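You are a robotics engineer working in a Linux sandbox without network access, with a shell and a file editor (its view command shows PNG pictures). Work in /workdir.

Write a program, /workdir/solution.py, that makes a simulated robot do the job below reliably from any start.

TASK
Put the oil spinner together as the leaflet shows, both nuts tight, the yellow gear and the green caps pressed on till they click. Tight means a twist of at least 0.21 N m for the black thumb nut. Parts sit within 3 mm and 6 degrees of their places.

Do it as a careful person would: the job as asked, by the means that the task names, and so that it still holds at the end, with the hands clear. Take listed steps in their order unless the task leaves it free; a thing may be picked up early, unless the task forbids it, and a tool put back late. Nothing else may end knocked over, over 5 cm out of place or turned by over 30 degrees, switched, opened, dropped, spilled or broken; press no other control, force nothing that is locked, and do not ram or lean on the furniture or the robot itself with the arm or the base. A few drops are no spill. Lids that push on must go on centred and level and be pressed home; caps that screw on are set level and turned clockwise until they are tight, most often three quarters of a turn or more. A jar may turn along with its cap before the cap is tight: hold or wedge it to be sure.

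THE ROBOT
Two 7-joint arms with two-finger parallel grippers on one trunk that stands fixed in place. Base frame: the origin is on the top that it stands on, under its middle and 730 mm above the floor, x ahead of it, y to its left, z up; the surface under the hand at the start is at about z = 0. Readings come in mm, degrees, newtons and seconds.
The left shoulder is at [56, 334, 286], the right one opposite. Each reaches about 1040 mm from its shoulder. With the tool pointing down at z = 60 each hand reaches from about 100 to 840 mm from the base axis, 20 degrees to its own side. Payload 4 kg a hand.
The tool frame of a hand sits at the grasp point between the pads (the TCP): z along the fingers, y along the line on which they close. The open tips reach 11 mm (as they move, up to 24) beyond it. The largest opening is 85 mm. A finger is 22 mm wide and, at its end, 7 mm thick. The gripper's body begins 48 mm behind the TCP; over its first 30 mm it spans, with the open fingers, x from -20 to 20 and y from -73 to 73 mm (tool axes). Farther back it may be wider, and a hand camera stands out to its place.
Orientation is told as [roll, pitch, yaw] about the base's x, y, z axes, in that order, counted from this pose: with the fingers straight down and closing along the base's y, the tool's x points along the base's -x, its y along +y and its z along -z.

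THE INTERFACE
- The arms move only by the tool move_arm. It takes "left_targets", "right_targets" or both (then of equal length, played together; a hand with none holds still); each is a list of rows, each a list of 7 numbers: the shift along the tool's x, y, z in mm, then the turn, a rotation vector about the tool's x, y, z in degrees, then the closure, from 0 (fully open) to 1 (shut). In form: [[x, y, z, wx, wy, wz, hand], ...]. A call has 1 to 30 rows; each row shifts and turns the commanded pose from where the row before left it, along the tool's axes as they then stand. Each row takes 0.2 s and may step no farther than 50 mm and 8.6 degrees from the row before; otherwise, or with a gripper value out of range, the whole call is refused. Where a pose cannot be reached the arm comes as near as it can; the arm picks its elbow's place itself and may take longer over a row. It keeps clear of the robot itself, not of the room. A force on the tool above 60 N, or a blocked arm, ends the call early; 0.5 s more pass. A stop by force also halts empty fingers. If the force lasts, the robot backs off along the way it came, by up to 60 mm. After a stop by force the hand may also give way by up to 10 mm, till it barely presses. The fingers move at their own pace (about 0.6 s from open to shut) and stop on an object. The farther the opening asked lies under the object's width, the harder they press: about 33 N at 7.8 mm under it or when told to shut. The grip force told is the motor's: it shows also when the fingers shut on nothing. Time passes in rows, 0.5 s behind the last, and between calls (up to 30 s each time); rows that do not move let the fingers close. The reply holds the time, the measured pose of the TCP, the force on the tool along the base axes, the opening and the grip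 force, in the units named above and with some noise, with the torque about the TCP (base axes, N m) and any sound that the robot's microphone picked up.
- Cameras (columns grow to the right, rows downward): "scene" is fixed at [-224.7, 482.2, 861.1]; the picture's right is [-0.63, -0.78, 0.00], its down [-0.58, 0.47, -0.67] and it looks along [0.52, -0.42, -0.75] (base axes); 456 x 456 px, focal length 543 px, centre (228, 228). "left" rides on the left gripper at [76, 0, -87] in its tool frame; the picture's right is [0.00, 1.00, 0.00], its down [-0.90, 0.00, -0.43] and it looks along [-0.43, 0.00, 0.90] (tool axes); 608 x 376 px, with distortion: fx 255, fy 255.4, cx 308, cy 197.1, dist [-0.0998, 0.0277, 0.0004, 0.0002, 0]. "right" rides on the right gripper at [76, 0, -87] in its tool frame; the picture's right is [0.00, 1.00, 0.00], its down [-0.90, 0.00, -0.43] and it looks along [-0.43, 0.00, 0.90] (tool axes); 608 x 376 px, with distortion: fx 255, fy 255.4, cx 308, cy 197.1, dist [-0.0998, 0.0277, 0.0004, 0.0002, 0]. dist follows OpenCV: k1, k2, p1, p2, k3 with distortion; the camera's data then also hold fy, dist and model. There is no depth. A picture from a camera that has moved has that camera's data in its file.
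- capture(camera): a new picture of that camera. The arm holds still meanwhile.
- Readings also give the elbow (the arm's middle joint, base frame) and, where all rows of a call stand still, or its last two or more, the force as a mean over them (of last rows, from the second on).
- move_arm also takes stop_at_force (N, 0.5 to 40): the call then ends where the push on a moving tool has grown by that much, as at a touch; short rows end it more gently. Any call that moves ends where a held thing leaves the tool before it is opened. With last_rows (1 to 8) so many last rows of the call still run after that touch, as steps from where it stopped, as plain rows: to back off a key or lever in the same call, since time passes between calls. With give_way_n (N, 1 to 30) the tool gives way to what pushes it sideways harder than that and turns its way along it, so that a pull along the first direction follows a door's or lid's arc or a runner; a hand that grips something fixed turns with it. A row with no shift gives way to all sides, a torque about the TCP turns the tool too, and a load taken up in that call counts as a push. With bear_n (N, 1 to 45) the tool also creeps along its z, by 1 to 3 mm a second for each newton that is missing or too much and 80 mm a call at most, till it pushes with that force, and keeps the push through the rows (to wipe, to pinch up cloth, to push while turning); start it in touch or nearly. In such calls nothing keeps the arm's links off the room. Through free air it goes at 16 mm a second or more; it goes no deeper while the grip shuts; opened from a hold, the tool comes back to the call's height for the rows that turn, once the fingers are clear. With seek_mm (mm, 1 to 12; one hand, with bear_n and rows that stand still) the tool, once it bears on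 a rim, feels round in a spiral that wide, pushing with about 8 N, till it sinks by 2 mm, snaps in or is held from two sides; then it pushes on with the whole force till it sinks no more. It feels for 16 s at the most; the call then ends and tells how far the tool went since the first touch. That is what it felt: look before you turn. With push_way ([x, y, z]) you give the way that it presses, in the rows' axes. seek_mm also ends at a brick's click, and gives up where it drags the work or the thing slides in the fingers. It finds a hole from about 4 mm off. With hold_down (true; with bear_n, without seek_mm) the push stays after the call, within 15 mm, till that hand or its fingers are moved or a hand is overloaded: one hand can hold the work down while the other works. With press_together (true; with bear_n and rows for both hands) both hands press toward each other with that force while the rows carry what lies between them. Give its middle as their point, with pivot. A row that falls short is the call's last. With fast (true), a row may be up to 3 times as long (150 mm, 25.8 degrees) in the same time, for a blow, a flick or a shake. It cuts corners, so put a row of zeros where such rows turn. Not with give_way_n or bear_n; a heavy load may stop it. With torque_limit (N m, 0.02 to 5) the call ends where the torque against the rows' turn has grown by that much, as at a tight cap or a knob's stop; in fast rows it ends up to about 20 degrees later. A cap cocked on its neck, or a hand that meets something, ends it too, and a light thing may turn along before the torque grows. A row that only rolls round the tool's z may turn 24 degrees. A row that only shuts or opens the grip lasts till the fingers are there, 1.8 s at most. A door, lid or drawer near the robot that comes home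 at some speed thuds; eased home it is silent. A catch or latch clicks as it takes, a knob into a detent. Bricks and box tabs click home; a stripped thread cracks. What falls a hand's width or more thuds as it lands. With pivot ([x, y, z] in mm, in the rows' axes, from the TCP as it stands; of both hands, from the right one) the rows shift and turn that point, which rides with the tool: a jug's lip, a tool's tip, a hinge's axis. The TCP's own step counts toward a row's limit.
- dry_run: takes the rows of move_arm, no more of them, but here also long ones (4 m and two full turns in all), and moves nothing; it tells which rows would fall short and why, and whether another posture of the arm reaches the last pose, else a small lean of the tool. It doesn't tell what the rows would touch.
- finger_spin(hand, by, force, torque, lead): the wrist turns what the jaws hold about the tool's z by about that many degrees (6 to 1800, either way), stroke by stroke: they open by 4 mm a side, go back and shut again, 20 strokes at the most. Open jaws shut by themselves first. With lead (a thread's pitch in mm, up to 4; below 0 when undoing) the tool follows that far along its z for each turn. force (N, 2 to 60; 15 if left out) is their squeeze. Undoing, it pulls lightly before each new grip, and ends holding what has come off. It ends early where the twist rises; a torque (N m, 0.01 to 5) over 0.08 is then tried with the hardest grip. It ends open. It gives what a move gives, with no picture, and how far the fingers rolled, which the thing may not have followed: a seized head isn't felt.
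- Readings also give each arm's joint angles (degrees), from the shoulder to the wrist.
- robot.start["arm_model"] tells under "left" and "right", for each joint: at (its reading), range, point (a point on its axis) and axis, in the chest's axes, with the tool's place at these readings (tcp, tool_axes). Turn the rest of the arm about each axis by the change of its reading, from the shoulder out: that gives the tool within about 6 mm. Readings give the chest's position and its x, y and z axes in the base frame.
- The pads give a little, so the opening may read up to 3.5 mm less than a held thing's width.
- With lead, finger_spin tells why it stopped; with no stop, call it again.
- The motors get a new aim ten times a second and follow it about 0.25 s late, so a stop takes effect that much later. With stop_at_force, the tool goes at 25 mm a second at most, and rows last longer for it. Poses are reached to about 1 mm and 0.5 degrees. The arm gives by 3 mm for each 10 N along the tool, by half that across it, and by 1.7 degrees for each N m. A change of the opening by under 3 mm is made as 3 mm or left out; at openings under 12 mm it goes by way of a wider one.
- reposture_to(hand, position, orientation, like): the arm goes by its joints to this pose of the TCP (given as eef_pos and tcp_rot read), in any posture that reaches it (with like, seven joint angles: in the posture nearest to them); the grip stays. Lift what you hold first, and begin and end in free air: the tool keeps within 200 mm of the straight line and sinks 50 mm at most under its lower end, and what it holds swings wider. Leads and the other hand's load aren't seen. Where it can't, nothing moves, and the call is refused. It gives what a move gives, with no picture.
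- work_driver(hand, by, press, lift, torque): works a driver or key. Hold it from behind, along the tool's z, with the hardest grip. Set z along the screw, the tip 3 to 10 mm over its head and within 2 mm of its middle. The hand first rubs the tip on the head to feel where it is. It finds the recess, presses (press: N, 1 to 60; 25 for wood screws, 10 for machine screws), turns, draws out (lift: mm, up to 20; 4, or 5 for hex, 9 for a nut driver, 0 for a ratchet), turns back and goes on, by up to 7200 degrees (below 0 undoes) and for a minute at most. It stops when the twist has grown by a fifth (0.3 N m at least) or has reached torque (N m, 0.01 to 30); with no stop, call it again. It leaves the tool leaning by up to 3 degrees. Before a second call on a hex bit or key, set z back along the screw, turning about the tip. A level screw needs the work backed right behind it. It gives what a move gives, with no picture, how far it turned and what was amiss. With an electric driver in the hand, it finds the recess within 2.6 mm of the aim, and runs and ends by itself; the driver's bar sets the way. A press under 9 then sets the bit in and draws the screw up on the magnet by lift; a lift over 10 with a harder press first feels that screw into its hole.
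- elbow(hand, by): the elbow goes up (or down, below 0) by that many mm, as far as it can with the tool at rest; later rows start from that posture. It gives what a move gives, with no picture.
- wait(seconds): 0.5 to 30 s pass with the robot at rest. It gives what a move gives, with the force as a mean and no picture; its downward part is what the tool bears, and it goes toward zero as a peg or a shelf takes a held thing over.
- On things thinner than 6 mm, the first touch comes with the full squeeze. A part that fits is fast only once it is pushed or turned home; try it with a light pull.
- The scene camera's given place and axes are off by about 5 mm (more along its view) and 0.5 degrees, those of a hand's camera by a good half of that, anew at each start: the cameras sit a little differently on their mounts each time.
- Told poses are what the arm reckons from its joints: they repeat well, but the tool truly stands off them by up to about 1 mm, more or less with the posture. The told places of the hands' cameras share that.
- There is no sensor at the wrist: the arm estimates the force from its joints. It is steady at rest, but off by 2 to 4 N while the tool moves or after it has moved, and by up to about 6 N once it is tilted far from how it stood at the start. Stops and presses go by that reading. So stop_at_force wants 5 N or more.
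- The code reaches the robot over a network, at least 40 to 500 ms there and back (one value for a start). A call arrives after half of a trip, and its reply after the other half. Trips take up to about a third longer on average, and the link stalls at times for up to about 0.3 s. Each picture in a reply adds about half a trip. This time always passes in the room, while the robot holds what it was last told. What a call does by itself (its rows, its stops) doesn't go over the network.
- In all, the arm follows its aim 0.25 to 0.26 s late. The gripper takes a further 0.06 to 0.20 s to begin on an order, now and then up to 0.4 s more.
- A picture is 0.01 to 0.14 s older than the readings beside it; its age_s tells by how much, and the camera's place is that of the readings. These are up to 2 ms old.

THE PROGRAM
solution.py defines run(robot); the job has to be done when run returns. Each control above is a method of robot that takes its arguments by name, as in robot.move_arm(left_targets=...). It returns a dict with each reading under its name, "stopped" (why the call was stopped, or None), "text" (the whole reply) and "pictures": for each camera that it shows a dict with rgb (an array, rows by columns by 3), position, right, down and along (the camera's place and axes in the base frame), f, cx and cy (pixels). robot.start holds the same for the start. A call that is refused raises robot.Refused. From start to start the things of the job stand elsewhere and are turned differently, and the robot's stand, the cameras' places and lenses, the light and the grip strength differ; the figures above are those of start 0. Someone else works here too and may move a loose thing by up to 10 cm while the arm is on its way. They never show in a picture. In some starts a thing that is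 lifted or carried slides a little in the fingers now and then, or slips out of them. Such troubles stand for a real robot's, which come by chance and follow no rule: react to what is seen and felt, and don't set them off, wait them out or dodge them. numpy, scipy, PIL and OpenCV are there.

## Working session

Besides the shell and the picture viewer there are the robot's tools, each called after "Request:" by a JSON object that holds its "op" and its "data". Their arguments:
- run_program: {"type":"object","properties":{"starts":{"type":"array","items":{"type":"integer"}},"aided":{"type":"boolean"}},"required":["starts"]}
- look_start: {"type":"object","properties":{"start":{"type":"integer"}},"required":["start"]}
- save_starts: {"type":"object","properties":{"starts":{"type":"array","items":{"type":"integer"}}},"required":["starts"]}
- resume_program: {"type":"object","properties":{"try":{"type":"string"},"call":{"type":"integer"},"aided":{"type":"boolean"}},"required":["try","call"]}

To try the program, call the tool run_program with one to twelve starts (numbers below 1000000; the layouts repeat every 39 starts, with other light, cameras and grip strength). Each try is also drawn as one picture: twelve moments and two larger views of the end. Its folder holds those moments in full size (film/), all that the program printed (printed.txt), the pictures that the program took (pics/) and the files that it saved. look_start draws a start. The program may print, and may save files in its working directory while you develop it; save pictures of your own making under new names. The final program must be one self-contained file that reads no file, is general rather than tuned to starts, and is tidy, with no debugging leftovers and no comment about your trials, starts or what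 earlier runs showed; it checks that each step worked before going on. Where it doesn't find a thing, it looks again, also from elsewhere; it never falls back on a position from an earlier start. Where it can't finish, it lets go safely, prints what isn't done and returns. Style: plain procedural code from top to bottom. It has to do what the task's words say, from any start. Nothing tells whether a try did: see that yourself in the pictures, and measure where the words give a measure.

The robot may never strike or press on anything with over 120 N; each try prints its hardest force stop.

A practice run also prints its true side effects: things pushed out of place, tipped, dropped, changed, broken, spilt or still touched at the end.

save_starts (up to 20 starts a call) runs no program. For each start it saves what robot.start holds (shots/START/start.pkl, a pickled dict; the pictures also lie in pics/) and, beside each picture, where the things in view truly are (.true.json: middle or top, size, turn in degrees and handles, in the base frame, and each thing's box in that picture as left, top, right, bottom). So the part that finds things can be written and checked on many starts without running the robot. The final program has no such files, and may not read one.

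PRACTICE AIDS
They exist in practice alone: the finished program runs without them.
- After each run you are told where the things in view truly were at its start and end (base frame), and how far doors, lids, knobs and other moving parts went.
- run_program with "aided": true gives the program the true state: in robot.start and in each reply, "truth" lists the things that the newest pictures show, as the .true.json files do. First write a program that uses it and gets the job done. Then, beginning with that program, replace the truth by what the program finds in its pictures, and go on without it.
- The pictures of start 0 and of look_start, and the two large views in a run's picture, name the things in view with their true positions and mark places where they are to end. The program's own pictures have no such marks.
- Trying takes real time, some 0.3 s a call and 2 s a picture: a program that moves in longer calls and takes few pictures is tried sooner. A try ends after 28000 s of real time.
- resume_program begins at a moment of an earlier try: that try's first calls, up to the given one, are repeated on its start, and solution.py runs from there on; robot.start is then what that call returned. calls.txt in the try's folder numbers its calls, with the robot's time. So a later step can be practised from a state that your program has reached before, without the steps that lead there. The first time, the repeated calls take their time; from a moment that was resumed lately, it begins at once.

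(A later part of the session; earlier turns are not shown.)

```bash
cd /workdir && cat src/p0_head.py src/p1*.py
```

```text
"""Puts the oil spinner together as its leaflet shows.

Lengths are in mm, angles in degrees, forces in N. A pose is a 4 x 4 matrix in the base frame.
A part's own frame has its origin in the middle of its underside.
"""
from functools import lru_cache
from itertools import islice, product

import cv2
import numpy as np
from scipy.linalg import block_diag
from scipy.spatial.transform import Rotation

HANDS = ("left", "right")
UP = np.array([0.0, 0.0, 1.0])
TOOL_DOWN = np.diag([-1.0, 1.0, -1.0])

state = {}    # the robot, its last reading, and what is known of its arms and cameras
things = []   # the parts found so far: kind, pose, and the step that has put them on


class Trouble(Exception):
    """A step did not work as planned."""


# ---------------------------------------------------------------- the parts' shapes

def cylinder(r, z0, z1, x=0.0, bore=0.0, bevel=0.0, edges="top foot side"):
    return dict(r=r, z0=z0, z1=z1, x=x, bore=bore, bevel=bevel, edges=edges.split())


def block(length, width, z0, z1, bevel=0.0):
    return dict(half=(length / 2, width / 2), z0=z0, z1=z1, x=0.0, bevel=bevel, edges=["top"])


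def hole(r, z, x=0.0):
    return dict(r=r, z0=z, z1=z, x=x, bore=0.0, bevel=0.0, edges=["hole" if z else "mouth"])


POST_X, SPINDLE_X, WHITE_X, CRANK_X, HANDLE_X = 121.0, -29.0, 1.0, 51.0, 22.5

SHAPES = {
    "base": [block(277.5, 109.6, 0, 14, bevel=3.0),
             cylinder(9.9, 14, 122, -POST_X, edges="side"), cylinder(9.9, 14, 122, POST_X, edges="side"),
             cylinder(3.9, 122, 154, -POST_X, edges="side"), cylinder(3.9, 122, 154, POST_X, edges="side"),
             cylinder(10, 14, 40, SPINDLE_X, edges="side"), cylinder(3.9, 40, 68, SPINDLE_X, edges="side")],
    "pad": [cylinder(27.9, 0, 10, edges="top"), hole(10.8, 10)],
    "tub": [cylinder(70.5, 0, 74, bore=68.2, bevel=1.0, edges="top bore"), cylinder(68, 0, 3, edges="")],
    "bush": [cylinder(10.7, 0, 10, edges="top side"), hole(4.6, 10), hole(4.6, 0)],
    "basket": [cylinder(55.5, 0, 46, bore=53, bevel=1.0, edges="top"), cylinder(54, 0, 3, edges=""),
               cylinder(8, 3, 40, edges=""), cylinder(4, 40, 100, edges="")],
    "lid": [cylinder(72, 0, 9.5, edges="top"), cylinder(15.8, 5, 26, edges="top side")],
    "bridge": [block(274, 32, 0, 12), hole(4.6, 12, -POST_X), hole(4.6, 12, POST_X), hole(4.6, 12, SPINDLE_X),
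               cylinder(3.9, 12, 38, WHITE_X, edges="side"), cylinder(3.9, 12, 38, CRANK_X, edges="side")],
    "nut": [cylinder(13.8, 6, 16, edges="top"), cylinder(8, 0, 6, edges=""), hole(4.0, 16), hole(4.0, 0)],
    "yellow": [cylinder(12.4, 0, 11.5, edges="top"), cylinder(9, 11.5, 23, bevel=3.7, edges="top side"), hole(4, 0)],
    "white": [cylinder(18.8, 0, 12, edges="top"), hole(4.2, 12)],
    "crank": [cylinder(32.4, 0, 12, edges="top"), hole(4.1, 12), cylinder(6.8, 12, 46, HANDLE_X, bevel=2.8)],
    "cap": [cylinder(8, 0, 18, bevel=4.0), hole(4.2, 0)],
}
COUNT = {kind: 2 if kind in ("nut", "cap") else 1 for kind in SHAPES}
RESTS = dict(cap=(90, 180), yellow=(90, 110, 180), nut=(45, 90, 180), bush=(90,), white=(90,), crank=(90, 148),
             basket=(90, 136), lid=(180,))    # the leans at which a fallen part can come to rest
TURNED = ("base", "bridge", "crank")    # parts that are not round
NAMES = dict(base="base", pad="red pad", tub="steel tub", bush="brass bush", basket="sieve basket", lid="lid",
             bridge="gear bridge", nut="thumb nut", yellow="yellow gear", white="white gear", crank="crank wheel",
             cap="green cap")

# The leaflet's steps: the part, what carries it and where along that, the height of its underside
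# when it is home, and the height of the peg that it goes over.
STEPS = [dict(zip(("kind", "on", "x", "seat", "top"), row)) for row in (
    ("pad", "base", SPINDLE_X, 14, 68), ("tub", "base", SPINDLE_X, 24, 68), ("bush", "base", SPINDLE_X, 40, 68),
    ("basket", "base", SPINDLE_X, 50, 68), ("lid", "base", SPINDLE_X, 92, 150), ("bridge", "base", 0.0, 122, 154),
    ("nut", "base", -POST_X, 134, 154), ("nut", "base", POST_X, 134, 154), ("yellow", "bridge", SPINDLE_X, 135, 150),
    ("white", "bridge", WHITE_X, 134, 160), ("crank", "bridge", CRANK_X, 134, 160),
    ("cap", "bridge", WHITE_X, 147, 160), ("cap", "bridge", CRANK_X, 147, 160))]
NUT_PITCH, NUT_TWIST = 1.5, 0.38
PRESSED, PRESS = ("yellow", "cap"), 33.0


def the(kind):
    return next(thing for thing in things if thing["kind"] == kind)


def carrier(step):
    """The part whose peg a step uses; the base stands in for the bridge until that is on."""
    return the(step["on"]) if the(step["on"])["step"] else the("base")


def seat_pose(step):
    pose = carrier(step)["pose"]
    return level_pose(*carry(pose, [step["x"], 0, 0])[:2], step["seat"], yaw_of(pose))


# ---------------------------------------------------------------- poses

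def make_pose(position, rotation=np.eye(3)):
    pose = np.eye(4)
    pose[:3, :3], pose[:3, 3] = rotation, position
    return pose


def turn(axis, angle):
    return Rotation.from_euler(axis, angle, degrees=True).as_matrix()


def level_pose(x, y, z=0.0, yaw=0.0):
    return make_pose([x, y, z], turn("z", yaw))


def tool_axes(yaw, tilt=0.0):
    """The tool pointing down, turned by yaw, then leant by tilt about the line on which it closes."""
    return turn("z", yaw) @ TOOL_DOWN @ turn("y", tilt)


def yaw_of(pose):
    return float(np.degrees(np.arctan2(-pose[0, 1], pose[1, 1])))


def lean_of(pose):
    return float(np.degrees(np.arccos(np.clip(pose[2, 2], -1, 1))))


def fallen(pose):
    return lean_of(pose) > 8


def wrap(angle):
    return (angle + 180.0) % 360.0 - 180.0


def shifted(pose, x=0.0, y=0.0, z=0.0):
    return level_pose(x, y, z) @ pose


def carry(pose, points):
    return np.asarray(points) @ pose[:3, :3].T + pose[:3, 3]


def unit(vectors):
    return vectors / (np.linalg.norm(vectors, axis=-1, keepdims=True) + 1e-12)


def apart(a, b):
    """The distance between two poses, seen from above."""
    return float(np.linalg.norm(a[:2, 3] - b[:2, 3]))


# ---------------------------------------------------------------- the arms and what is in their way

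CELL, MAP_LOW, MAP_SIZE = 2.0, np.array([-300.0, -900.0]), (620, 1150)
WALL, TALLEST = 900.0, 270.0
MAST = [((0, 0, 0), (0, 0, 95), 62), ((-95, 0, 115), (40, 0, 115), 40),
        ((-11, 2, 126), (-54, 212, 610), 22), ((-54, 212, 610), (-54, 212, 790), 50)]
PARKED = [0.0, 0.0, 0.0, 30.0, 0.0, 62.0]


def read_arms():
    """Takes the shoulders, link lengths and joint senses from the robot's own model."""
    start = state["robot"].start
    for hand in HANDS:
        model = start["arm_model"][hand]
        point = np.array(model["point"] + [model["tcp"]]) + start["chest position"]
        state[hand] = dict(
            shoulder=np.array([point[0, 0], point[0, 1], point[1, 2]]),
            links=[np.linalg.norm(point[b] - point[a]) for a, b in ((1, 3), (3, 5), (5, 7))],
            sense=np.sign(model["axis"][0][2]), opening=85.0, parked=False, mount=np.zeros(6), calibrated=False)


def other(hand):
    return HANDS[1 - HANDS.index(hand)]


def tool(hand):
    reading = state["reading"]
    return make_pose(reading[hand + "_eef_pos"], turn("xyz", reading[hand + "_tcp_rot"]) @ TOOL_DOWN)


def opening(hand):
    return state["reading"][hand + "_opening"]


def wrist_roll(hand):
    """The tool's yaw from the arm's swing as the last joint tells it: 180 in the middle of its range."""
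    return 180 + state[hand]["sense"] * state["reading"][hand + "_joint angles"][6]


def finger_reach(width):
    """How far the finger tips reach beyond the TCP at an opening."""
    return 57.15 * np.cos(np.arcsin(width / 114.3 - 0.084)) - 32.0


def hand_blocks(width):
    """The hand as boxes (low corner, high corner) in the tool frame."""
    half, tip = width / 2, finger_reach(width)
    boxes = [((-20, -42, -100), (20, 42, -46)), ((-40, -40, -200), (40, 40, -96)), ((-56, -20, -120), (-38, 20, -80)),
             ((40, -15, -120), (96, 15, -79)), ((36, -47, -170), (78, 47, -133))]
    for x, y0, y1, z0, z1 in ((11, half, half + 7.5, tip - 6, tip), (11, half, half + 14, tip - 40, tip - 6),
                              (19, half, half + 33, tip - 60, tip - 39),
                              (19, half, min(half + 46, 75), tip - 76, tip - 60),
                              (19, half, max(half + 33, 65), tip - 100, tip - 76)):
        boxes += [((-x, y0, z0), (x, y1, z1)), ((-x, -y1, z0), (x, -y0, z1))]
    return np.array(boxes, float)


def box_points(low, high, step=7.0):
    axes = [np.linspace(a, b, int(np.ceil((b - a) / step)) + 1) for a, b in zip(low, high)]
    points = np.stack(np.meshgrid(*axes), -1).reshape(-1, 3)
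    return points[((points == low) | (points == high)).any(1)]


@lru_cache(None)
def hand_points(width):
    return np.vstack([box_points(low, high, 7.0 if high[2] > -90 else 12.0) for low, high in hand_blocks(width)])


@lru_cache(None)
def part_points(kind):
    """Points on a part's underside and top."""
    points = []
    for solid in SHAPES[kind]:
        x, y = solid.get("half") or (solid["r"], solid["r"])
        grid = box_points((-x, -y, 0), (x, y, 0), 6.0)
        if "r" in solid:
            grid *= np.minimum(1, solid["r"] / (np.linalg.norm(grid, axis=1, keepdims=True) + 1e-9))
        points += [grid + [solid["x"], 0, solid["z0"]], grid + [solid["x"], 0, solid["z1"]]]
    return np.vstack(points)


def middle_of(kind, pose):
    return carry(pose, part_points(kind).mean(0))


def rest_pose(kind, place, yaw, lean):
    """A part that rests on a place, leant about its own y axis."""
    axes = turn("z", yaw) @ turn("y", lean)
    points = part_points(kind) @ axes.T
    return make_pose(place - np.append(points[:, :2].mean(0), points[:, 2].min()), axes)


def cells(points):
    index = np.round((np.asarray(points)[..., :2] - MAP_LOW) / CELL).astype(int)
    return np.clip(index[..., 0], 0, MAP_SIZE[0] - 1), np.clip(index[..., 1], 0, MAP_SIZE[1] - 1)


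def disc(radius):
    n = int(round(radius / CELL))
    return cv2.getStructuringElement(cv2.MORPH_ELLIPSE, (2 * n + 1, 2 * n + 1))


def draw_part(heights, kind, pose):
    """Raises a height map to a part's solids."""
    around = np.radians(np.arange(0, 360, 10))
    ring = np.stack([np.cos(around), np.sin(around), 0 * around], 1)
    for solid in SHAPES[kind]:
        if "half" in solid:
            outline = np.array([[1, 1, 0], [1, -1, 0], [-1, -1, 0], [-1, 1, 0]]) * [*solid["half"], 0]
        else:
            outline = ring * solid["r"]
        points = carry(pose, np.vstack([outline + [solid["x"], 0, z] for z in (solid["z0"], solid["z1"])]))
        corners = cv2.convexHull(np.stack(cells(points)[::-1], 1).astype(np.int32))
        mask = np.zeros(MAP_SIZE, np.uint8)
        if solid.get("bore") and pose[2, 2] > 0.99:
            cv2.polylines(mask, [corners], True, 1, 2)
        else:
            cv2.fillConvexPoly(mask, corners, 1)
        np.maximum(heights, points[:, 2].max(), out=heights, where=mask > 0)


def height_map(without=None, planned=0):
    """How high things stand over each cell of the table, with so many steps taken as done."""
    heights = state["clutter"].copy()
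    for thing in things:
        if thing is not without:
            draw_part(heights, thing["kind"], thing["pose"])
    for step in STEPS[:planned]:
        draw_part(heights, step["kind"], seat_pose(step))
    return heights


def postures(hand, poses):
    """Joint angles, elbows and wrists for tool poses, with the elbow straight above the arm's line."""
    arm = state[hand]
    upper, fore, last = arm["links"]
    wrist = poses[:, :3, 3] - last * poses[:, :3, 2]
    offset = wrist - arm["shoulder"]
    span = np.linalg.norm(offset, axis=1)
    swing = np.arctan2(offset[:, 1], offset[:, 0])
    bend = np.pi - np.arccos(np.clip((upper ** 2 + fore ** 2 - span ** 2) / (2 * upper * fore), -1, 1))
    lean = np.arccos(offset[:, 2] / span) - np.arccos(
        np.clip((upper ** 2 + span ** 2 - fore ** 2) / (2 * upper * span), -1, 1))
    forearm = Rotation.from_euler("ZY", np.stack([swing, lean + bend], 1)).as_matrix()
    rest = forearm.transpose(0, 2, 1) @ poses[:, :3, :3] @ np.diag([-1.0, -1.0, 1.0])
    twist = np.arctan(rest[:, 1, 2] / (rest[:, 0, 2] + 1e-9)) * (np.hypot(rest[:, 0, 2], rest[:, 1, 2]) > 0.03)
    rest = Rotation.from_euler("Z", -twist[:, None]).as_matrix() @ rest
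    nod, roll = np.arctan2(rest[:, 0, 2], rest[:, 2, 2]), np.arctan2(rest[:, 1, 0], rest[:, 1, 1])
    sense = arm["sense"]
    joints = np.degrees(np.stack([sense * swing, lean, 0 * lean, bend, -sense * twist, nod, -sense * roll], 1))
    elbow = arm["shoulder"] + upper * np.stack(
        [np.sin(lean) * np.cos(swing), np.sin(lean) * np.sin(swing), np.cos(lean)], 1)
    return joints, elbow, wrist


def gap_to_line(points, a, b):
    a, b = np.asarray(a, float), np.asarray(b, float)
    along = np.clip((points - a) @ (b - a) / ((b - a) @ (b - a)), 0, 1)
    return np.linalg.norm(points - a - along[..., None] * (b - a), axis=-1)


def reachable(hand, poses, points, slack=0.0):
    """Which tool poses the arm can take, with its links and the given tool points clear of the robot."""
    poses = np.asarray(poses)
    joints, elbow, wrist = postures(hand, poses)
    low = np.array([-150, -14, -1, 12, -50, -110, -162]) - slack * np.array([5, 6, 0, 3, 45, 4, 20])
    high = np.array([150, 110, 1, 142.5, 50, 110, 162]) + slack * np.array([5, 5, 0, 1.5, 45, 4, 20])
    good = ((joints >= low) & (joints <= high)).all(1)
    shoulder, far = state[hand]["shoulder"], state[other(hand)]["shoulder"]
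    share = np.linspace(0, 1, 9)[:, None, None]
    links = np.concatenate([shoulder + share * (elbow - shoulder), elbow + share * (wrist - elbow),
                            wrist + 0.45 * share * (poses[:, :3, 3] - wrist)])
    held = points[::5] @ poses[:, :3, :3].transpose(0, 2, 1) + poses[:, None, :3, 3]
    margin = 14 - 6 * slack
    for a, b, radius in MAST + [(far * [1, 1, 0], far + 440 * UP, 52)]:
        good &= gap_to_line(links, a, b).min(0) > radius + 46 + margin
        good &= gap_to_line(held, a, b).min(1) > radius + margin
    return good & (gap_to_line(held, shoulder * [1, 1, 0], shoulder).min(1) > 50 + margin)


def headroom(poses, points, heights):
    """For each pose, the least height of the tool points over a height map."""
    placed = points @ poses[:, :3, :3].transpose(0, 2, 1) + poses[:, None, :3, 3]
    return (placed[..., 2] - heights[cells(placed)]).min(1)


def margins(heights):
    """A height map widened by several margins, each with the price of coming that near; the narrowest is last."""
    return [(cv2.dilate(heights, disc(margin)), price) for margin, price in ((22, 1), (12, 2), (6, 5), (2, np.inf))]


def crowding(poses, points, room):
    """A cost for each pose: 0 with room all round, rising as things come near the points, infinite in touch."""
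    cost, near = np.zeros(len(poses)), np.arange(len(poses))
    for heights, price in room:
        near = near[headroom(poses[near], points, heights) < 0.2]
        cost[near] += price
    return cost


def round_shoulder(hand, pose):
    """A tool pose as the wrist's radius, swing and rise from the shoulder, and the tool's yaw from the swing and tilt."""
    offset = pose[:3, 3] - state[hand]["links"][2] * pose[:3, 2] - state[hand]["shoulder"]
    swing = np.degrees(np.arctan2(offset[1], offset[0]))
    tilt = np.degrees(np.arctan2(pose[2, 0], -pose[2, 2]))
    return np.array([np.hypot(*offset[:2]), swing, offset[2], (yaw_of(pose) - swing) % 360, tilt])


def plan_route(hand, start, goal, points, heights, rolled=180.0):
    """Tool poses from start to goal: up, round the shoulder just over what stands there, and down."""
    arm = state[hand]
    upper, fore, last = arm["links"]
    a, b = round_shoulder(hand, start), round_shoulder(hand, goal)
    a[3] = rolled + wrap(a[3] - rolled)
    length = np.hypot(b[0] - a[0], np.radians(b[1] - a[1]) * max(a[0], b[0]))
    count = int(max(length / 12, abs(b[3] - a[3] + b[1] - a[1]) / 4, abs(b[4] - a[4]) / 2, 2)) + 2
    share = np.linspace(0, 1, count)
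    radius, swing, rise, yaw, tilt = (a + share[:, None] * (b - a)).T
    low = np.concatenate([rise[:1], np.full(count - 2, rise.min()), rise[-1:]])
    poses = np.array([make_pose([0, 0, 0], tool_axes(y + s, t)) for y, s, t in zip(yaw, swing, tilt)])
    outward = np.stack([np.cos(np.radians(swing)), np.sin(np.radians(swing)), 0 * swing], 1)
    ramp = 14 * np.maximum(0, abs(np.arange(count)[:, None] - np.arange(count)) - 2)
    wide = np.maximum(heights, cv2.dilate(heights * (heights < WALL), disc(14)))
    best = None
    for least, bulge in product([low, rise] if state["held"] else [rise], (0, -90, 90, -200, 200, -330)):
        up, lack = least, np.zeros(count)
        for _ in range(5):
            up = np.minimum((up + lack - ramp).max(1), 420)
            far = np.sqrt((upper + fore - 5) ** 2 - up ** 2)
            out = np.clip(radius + bulge * np.minimum(1, 4 * np.minimum(share, 1 - share)), 150 + 0.27 * up, far)
            up = np.maximum(up, np.sqrt(np.maximum(256 ** 2 - out ** 2, 0)))
            poses[:, :3, 3] = arm["shoulder"] + last * poses[:, :3, 2] + out[:, None] * outward + up[:, None] * UP
            lack = np.maximum(0, 16 - headroom(poses, points, wide))
            if lack.max() < 3:
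                break
        cost = up.mean() + 0.15 * abs(bulge)
        if lack.max() < 3 and (best is None or cost < best[0]) and reachable(hand, poses, points, 1.0).all():
            best = cost, list(poses.copy())
        if best and best[0] < least.mean() + 25:
            break
    if best is None:
        return None
    first, final = (shifted(end, z=max(0, near[2, 3] - end[2, 3]) * (1.0 if apart(end, near) < 3 else 0.5))
                    for end, near in ((start, best[1][0]), (goal, best[1][-1])))
    return [first] + best[1] + [final, goal]


def ready_pose(hand, yaw, tilt=0.0):
    """High over the table in front of the shoulder, a little toward the robot's middle."""
    x, y, _ = state[hand]["shoulder"]
    return make_pose([x + 310, 0.85 * y, 320], tool_axes(yaw - np.sign(y) * 9, tilt))


def ready_for(hand, pose):
    """The ready pose with the wrist rolled and bent about as it is at another pose."""
    yaw, tilt = round_shoulder(hand, pose)[3:]
    return ready_pose(hand, np.clip(yaw, 40, 320), np.clip(tilt, -15, 15))


def gets_to(hand, pose, points, heights):
    return plan_route(hand, ready_for(hand, pose), pose, points, heights) is not None


def command(name, **arguments):
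    """Calls the robot and keeps its reading."""
    try:
        reply = getattr(state["robot"], name)(**arguments)
    except state["robot"].Refused as refusal:
        raise Trouble(f"{name} was refused: {refusal}")
    if "left_eef_pos" in reply:
        state["reading"] = reply
    state["heard"] += "".join(line for line in reply["text"].splitlines() if line.startswith("heard"))
    return reply


def send_rows(hand, rows, **options):
    closure = float(np.clip(1 - state[hand]["opening"] / 85.0, 0, 1))
    for first in range(0, len(rows), 30):
        targets = [[*map(float, row), closure] for row in rows[first:first + 30]]
        reply = command("move_arm", **{hand + "_targets": targets}, **options)
        if reply["stopped"] or "out of reach" in reply["text"]:
            break
    return reply


def rows_through(start, poses, step):
    """Rows that lead through the poses; short stretches that run on straight are joined."""
    def between(a, b):
        relative = np.linalg.inv(a) @ b
        return relative[:3, 3], Rotation.from_matrix(relative[:3, :3]).as_rotvec(degrees=True)

    rows, here, index = [], start, 0
    while index < len(poses):
        while index + 1 < len(poses):
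            shift, spin = between(here, poses[index + 1])
            bend = gap_to_line(poses[index][:3, 3], here[:3, 3] + 1e-6, poses[index + 1][:3, 3])
            if np.linalg.norm(shift) > step or np.linalg.norm(spin) > 8.4 or bend > 1.5:
                break
            index += 1
        shift, spin = between(here, poses[index])
        parts = int(np.ceil(max(np.linalg.norm(shift) / step, np.linalg.norm(spin) / 8.4, 1)))
        for part in range(parts):
            rows.append([*Rotation.from_rotvec(-spin * part / parts, degrees=True).apply(shift / parts), *spin / parts])
        here, index = poses[index], index + 1
    return rows


def raise_elbow(hand):
    """The arm swings its elbow out as the tool turns; this brings it back over the arm's line."""
    _, elbow, _ = postures(hand, tool(hand)[None])
    if np.linalg.norm(elbow[0] - state["reading"][hand + "_elbow"]) > 45:
        command("elbow", hand=hand, by=150)


def arrived(hand, pose):
    error = np.linalg.inv(tool(hand)) @ pose
    return np.linalg.norm(error[:3, 3]) < 5 and np.trace(error[:3, :3]) > 2.997


def follow(hand, poses, step=40.0):
    """Moves through free air, and checks that the tool has arrived."""
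    while poses:
        turned = np.cumsum([abs(wrap(yaw_of(b) - yaw_of(a))) for a, b in zip([tool(hand)] + poses, poses)])
        count = max(1, int((turned < 90).sum()))
        stretch, poses = poses[:count], poses[count:]
        reply = send_rows(hand, rows_through(tool(hand), stretch, step))
        if not reply["stopped"] and "out of reach" not in reply["text"] and not arrived(hand, stretch[-1]):
            reply = send_rows(hand, rows_through(tool(hand), stretch[-1:], step))
        if reply["stopped"] or not arrived(hand, stretch[-1]):
            raise Trouble(f"the {hand} hand did not arrive ({reply['stopped'] or 'out of reach'})")
        if turned[count - 1] > 10:
            raise_elbow(hand)


def rise(hand, height, step=10.0):
    follow(hand, [shifted(tool(hand), z=height)], step)


def settle(hand, goal):
    """Corrects what is left over on the way to a pose; small errors only by half, as the joints stick."""
    for _ in range(4):
        here = tool(hand)
        error = goal[:3, 3] - here[:3, 3]
        spin = Rotation.from_matrix(goal[:3, :3] @ here[:3, :3].T).magnitude()
        if np.hypot(*error[:2]) < 0.4 and abs(error[2]) < 0.8 and spin < np.radians(0.15):
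            break
        follow(hand, [make_pose(here[:3, 3] + error * (1.0 if np.linalg.norm(error) > 1.6 else 0.5), goal[:3, :3])])


def set_fingers(hand, width):
    state[hand]["opening"] = float(np.clip(width, 0, 85))
    send_rows(hand, [[0] * 6])


def reposture(hand, pose, joints):
    angles = Rotation.from_matrix(pose[:3, :3] @ TOOL_DOWN).as_euler("xyz", degrees=True)
    reply = command("reposture_to", hand=hand, position=pose[:3, 3].tolist(), orientation=angles.tolist(),
                    like=[float(angle) for angle in joints])
    if reply["stopped"]:
        raise Trouble(f"the {hand} arm was stopped: {reply['stopped']}")


def park(hand):
    """Stands the arm upright, out of the other arm's way."""
    arm = state[hand]
    if arm["parked"]:
        return
    travel(hand, ready_pose(hand, np.clip(wrist_roll(hand), 40, 320)))
    roll = float(np.clip(state["reading"][hand + "_joint angles"][6], -150, 150))
    pose = make_pose(arm["shoulder"])
    for angle, length in zip(PARKED[1::2], arm["links"]):
        pose = pose @ make_pose([0, 0, 0], turn("y", angle)) @ make_pose([0, 0, length])
    reposture(hand, pose @ make_pose([0, 0, 0], turn("z", 180 - arm["sense"] * roll)), PARKED + [roll])
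    arm["parked"] = True


def wake(hand, yaw=180.0):
    """Makes this arm the one that works; the other one is parked."""
    park(other(hand))
    if state[hand]["parked"]:
        pose = ready_pose(hand, np.clip(yaw, 40, 320))
        reposture(hand, pose, postures(hand, pose[None])[0][0])
        state[hand]["parked"] = False


def load_points(hand):
    """The hand's points together with those of the part that it holds."""
    points = hand_points(round(max(opening(hand), state[hand]["opening"])))
    if state["held"]:
        points = np.vstack([points, carry(state["held"]["hold"]["in_hand"], part_points(state["held"]["kind"]))])
    return points


def unwind(hand):
    """Where the upper arm has stood upright, the joints at its ends are wound up against each other: sets them straight."""
    if abs(state["reading"][hand + "_joint angles"][2]) > 45:
        heights = height_map(state["held"])
        near = cv2.dilate(heights * (heights < WALL), disc(30))
        rise(hand, max(1, 50 - headroom(tool(hand)[None], load_points(hand), near)[0]), 25.0)
        reposture(hand, tool(hand), postures(hand, tool(hand)[None])[0][0])


def travel(hand, goal):
    """Takes the hand, with what it holds, to a pose over all that stands between; if need be by its ready place."""
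    if state[hand]["parked"]:
        wake(hand, round_shoulder(hand, goal)[3])
    unwind(hand)
    points, heights, start, rolled = load_points(hand), height_map(state["held"]), tool(hand), wrist_roll(hand)
    legs = [plan_route(hand, start, goal, points, heights, rolled)]
    if not all(legs):
        stops = [start, ready_pose(hand, np.clip(rolled, 40, 320), round_shoulder(hand, start)[4] / 2),
                 ready_for(hand, goal), goal]
        legs = [plan_route(hand, a, b, points, heights, rolled if a is start else 180) for a, b in zip(stops, stops[1:])]
        legs[0] = legs[0] or plan_route(hand, *stops[:2], points, np.minimum(heights, TALLEST), rolled)
    if not all(legs):
        raise Trouble(f"the {hand} hand has no way to {np.round(goal[:3, 3])}")
    follow(hand, sum(legs, []), 30.0 if state["held"] else 45.0)
```

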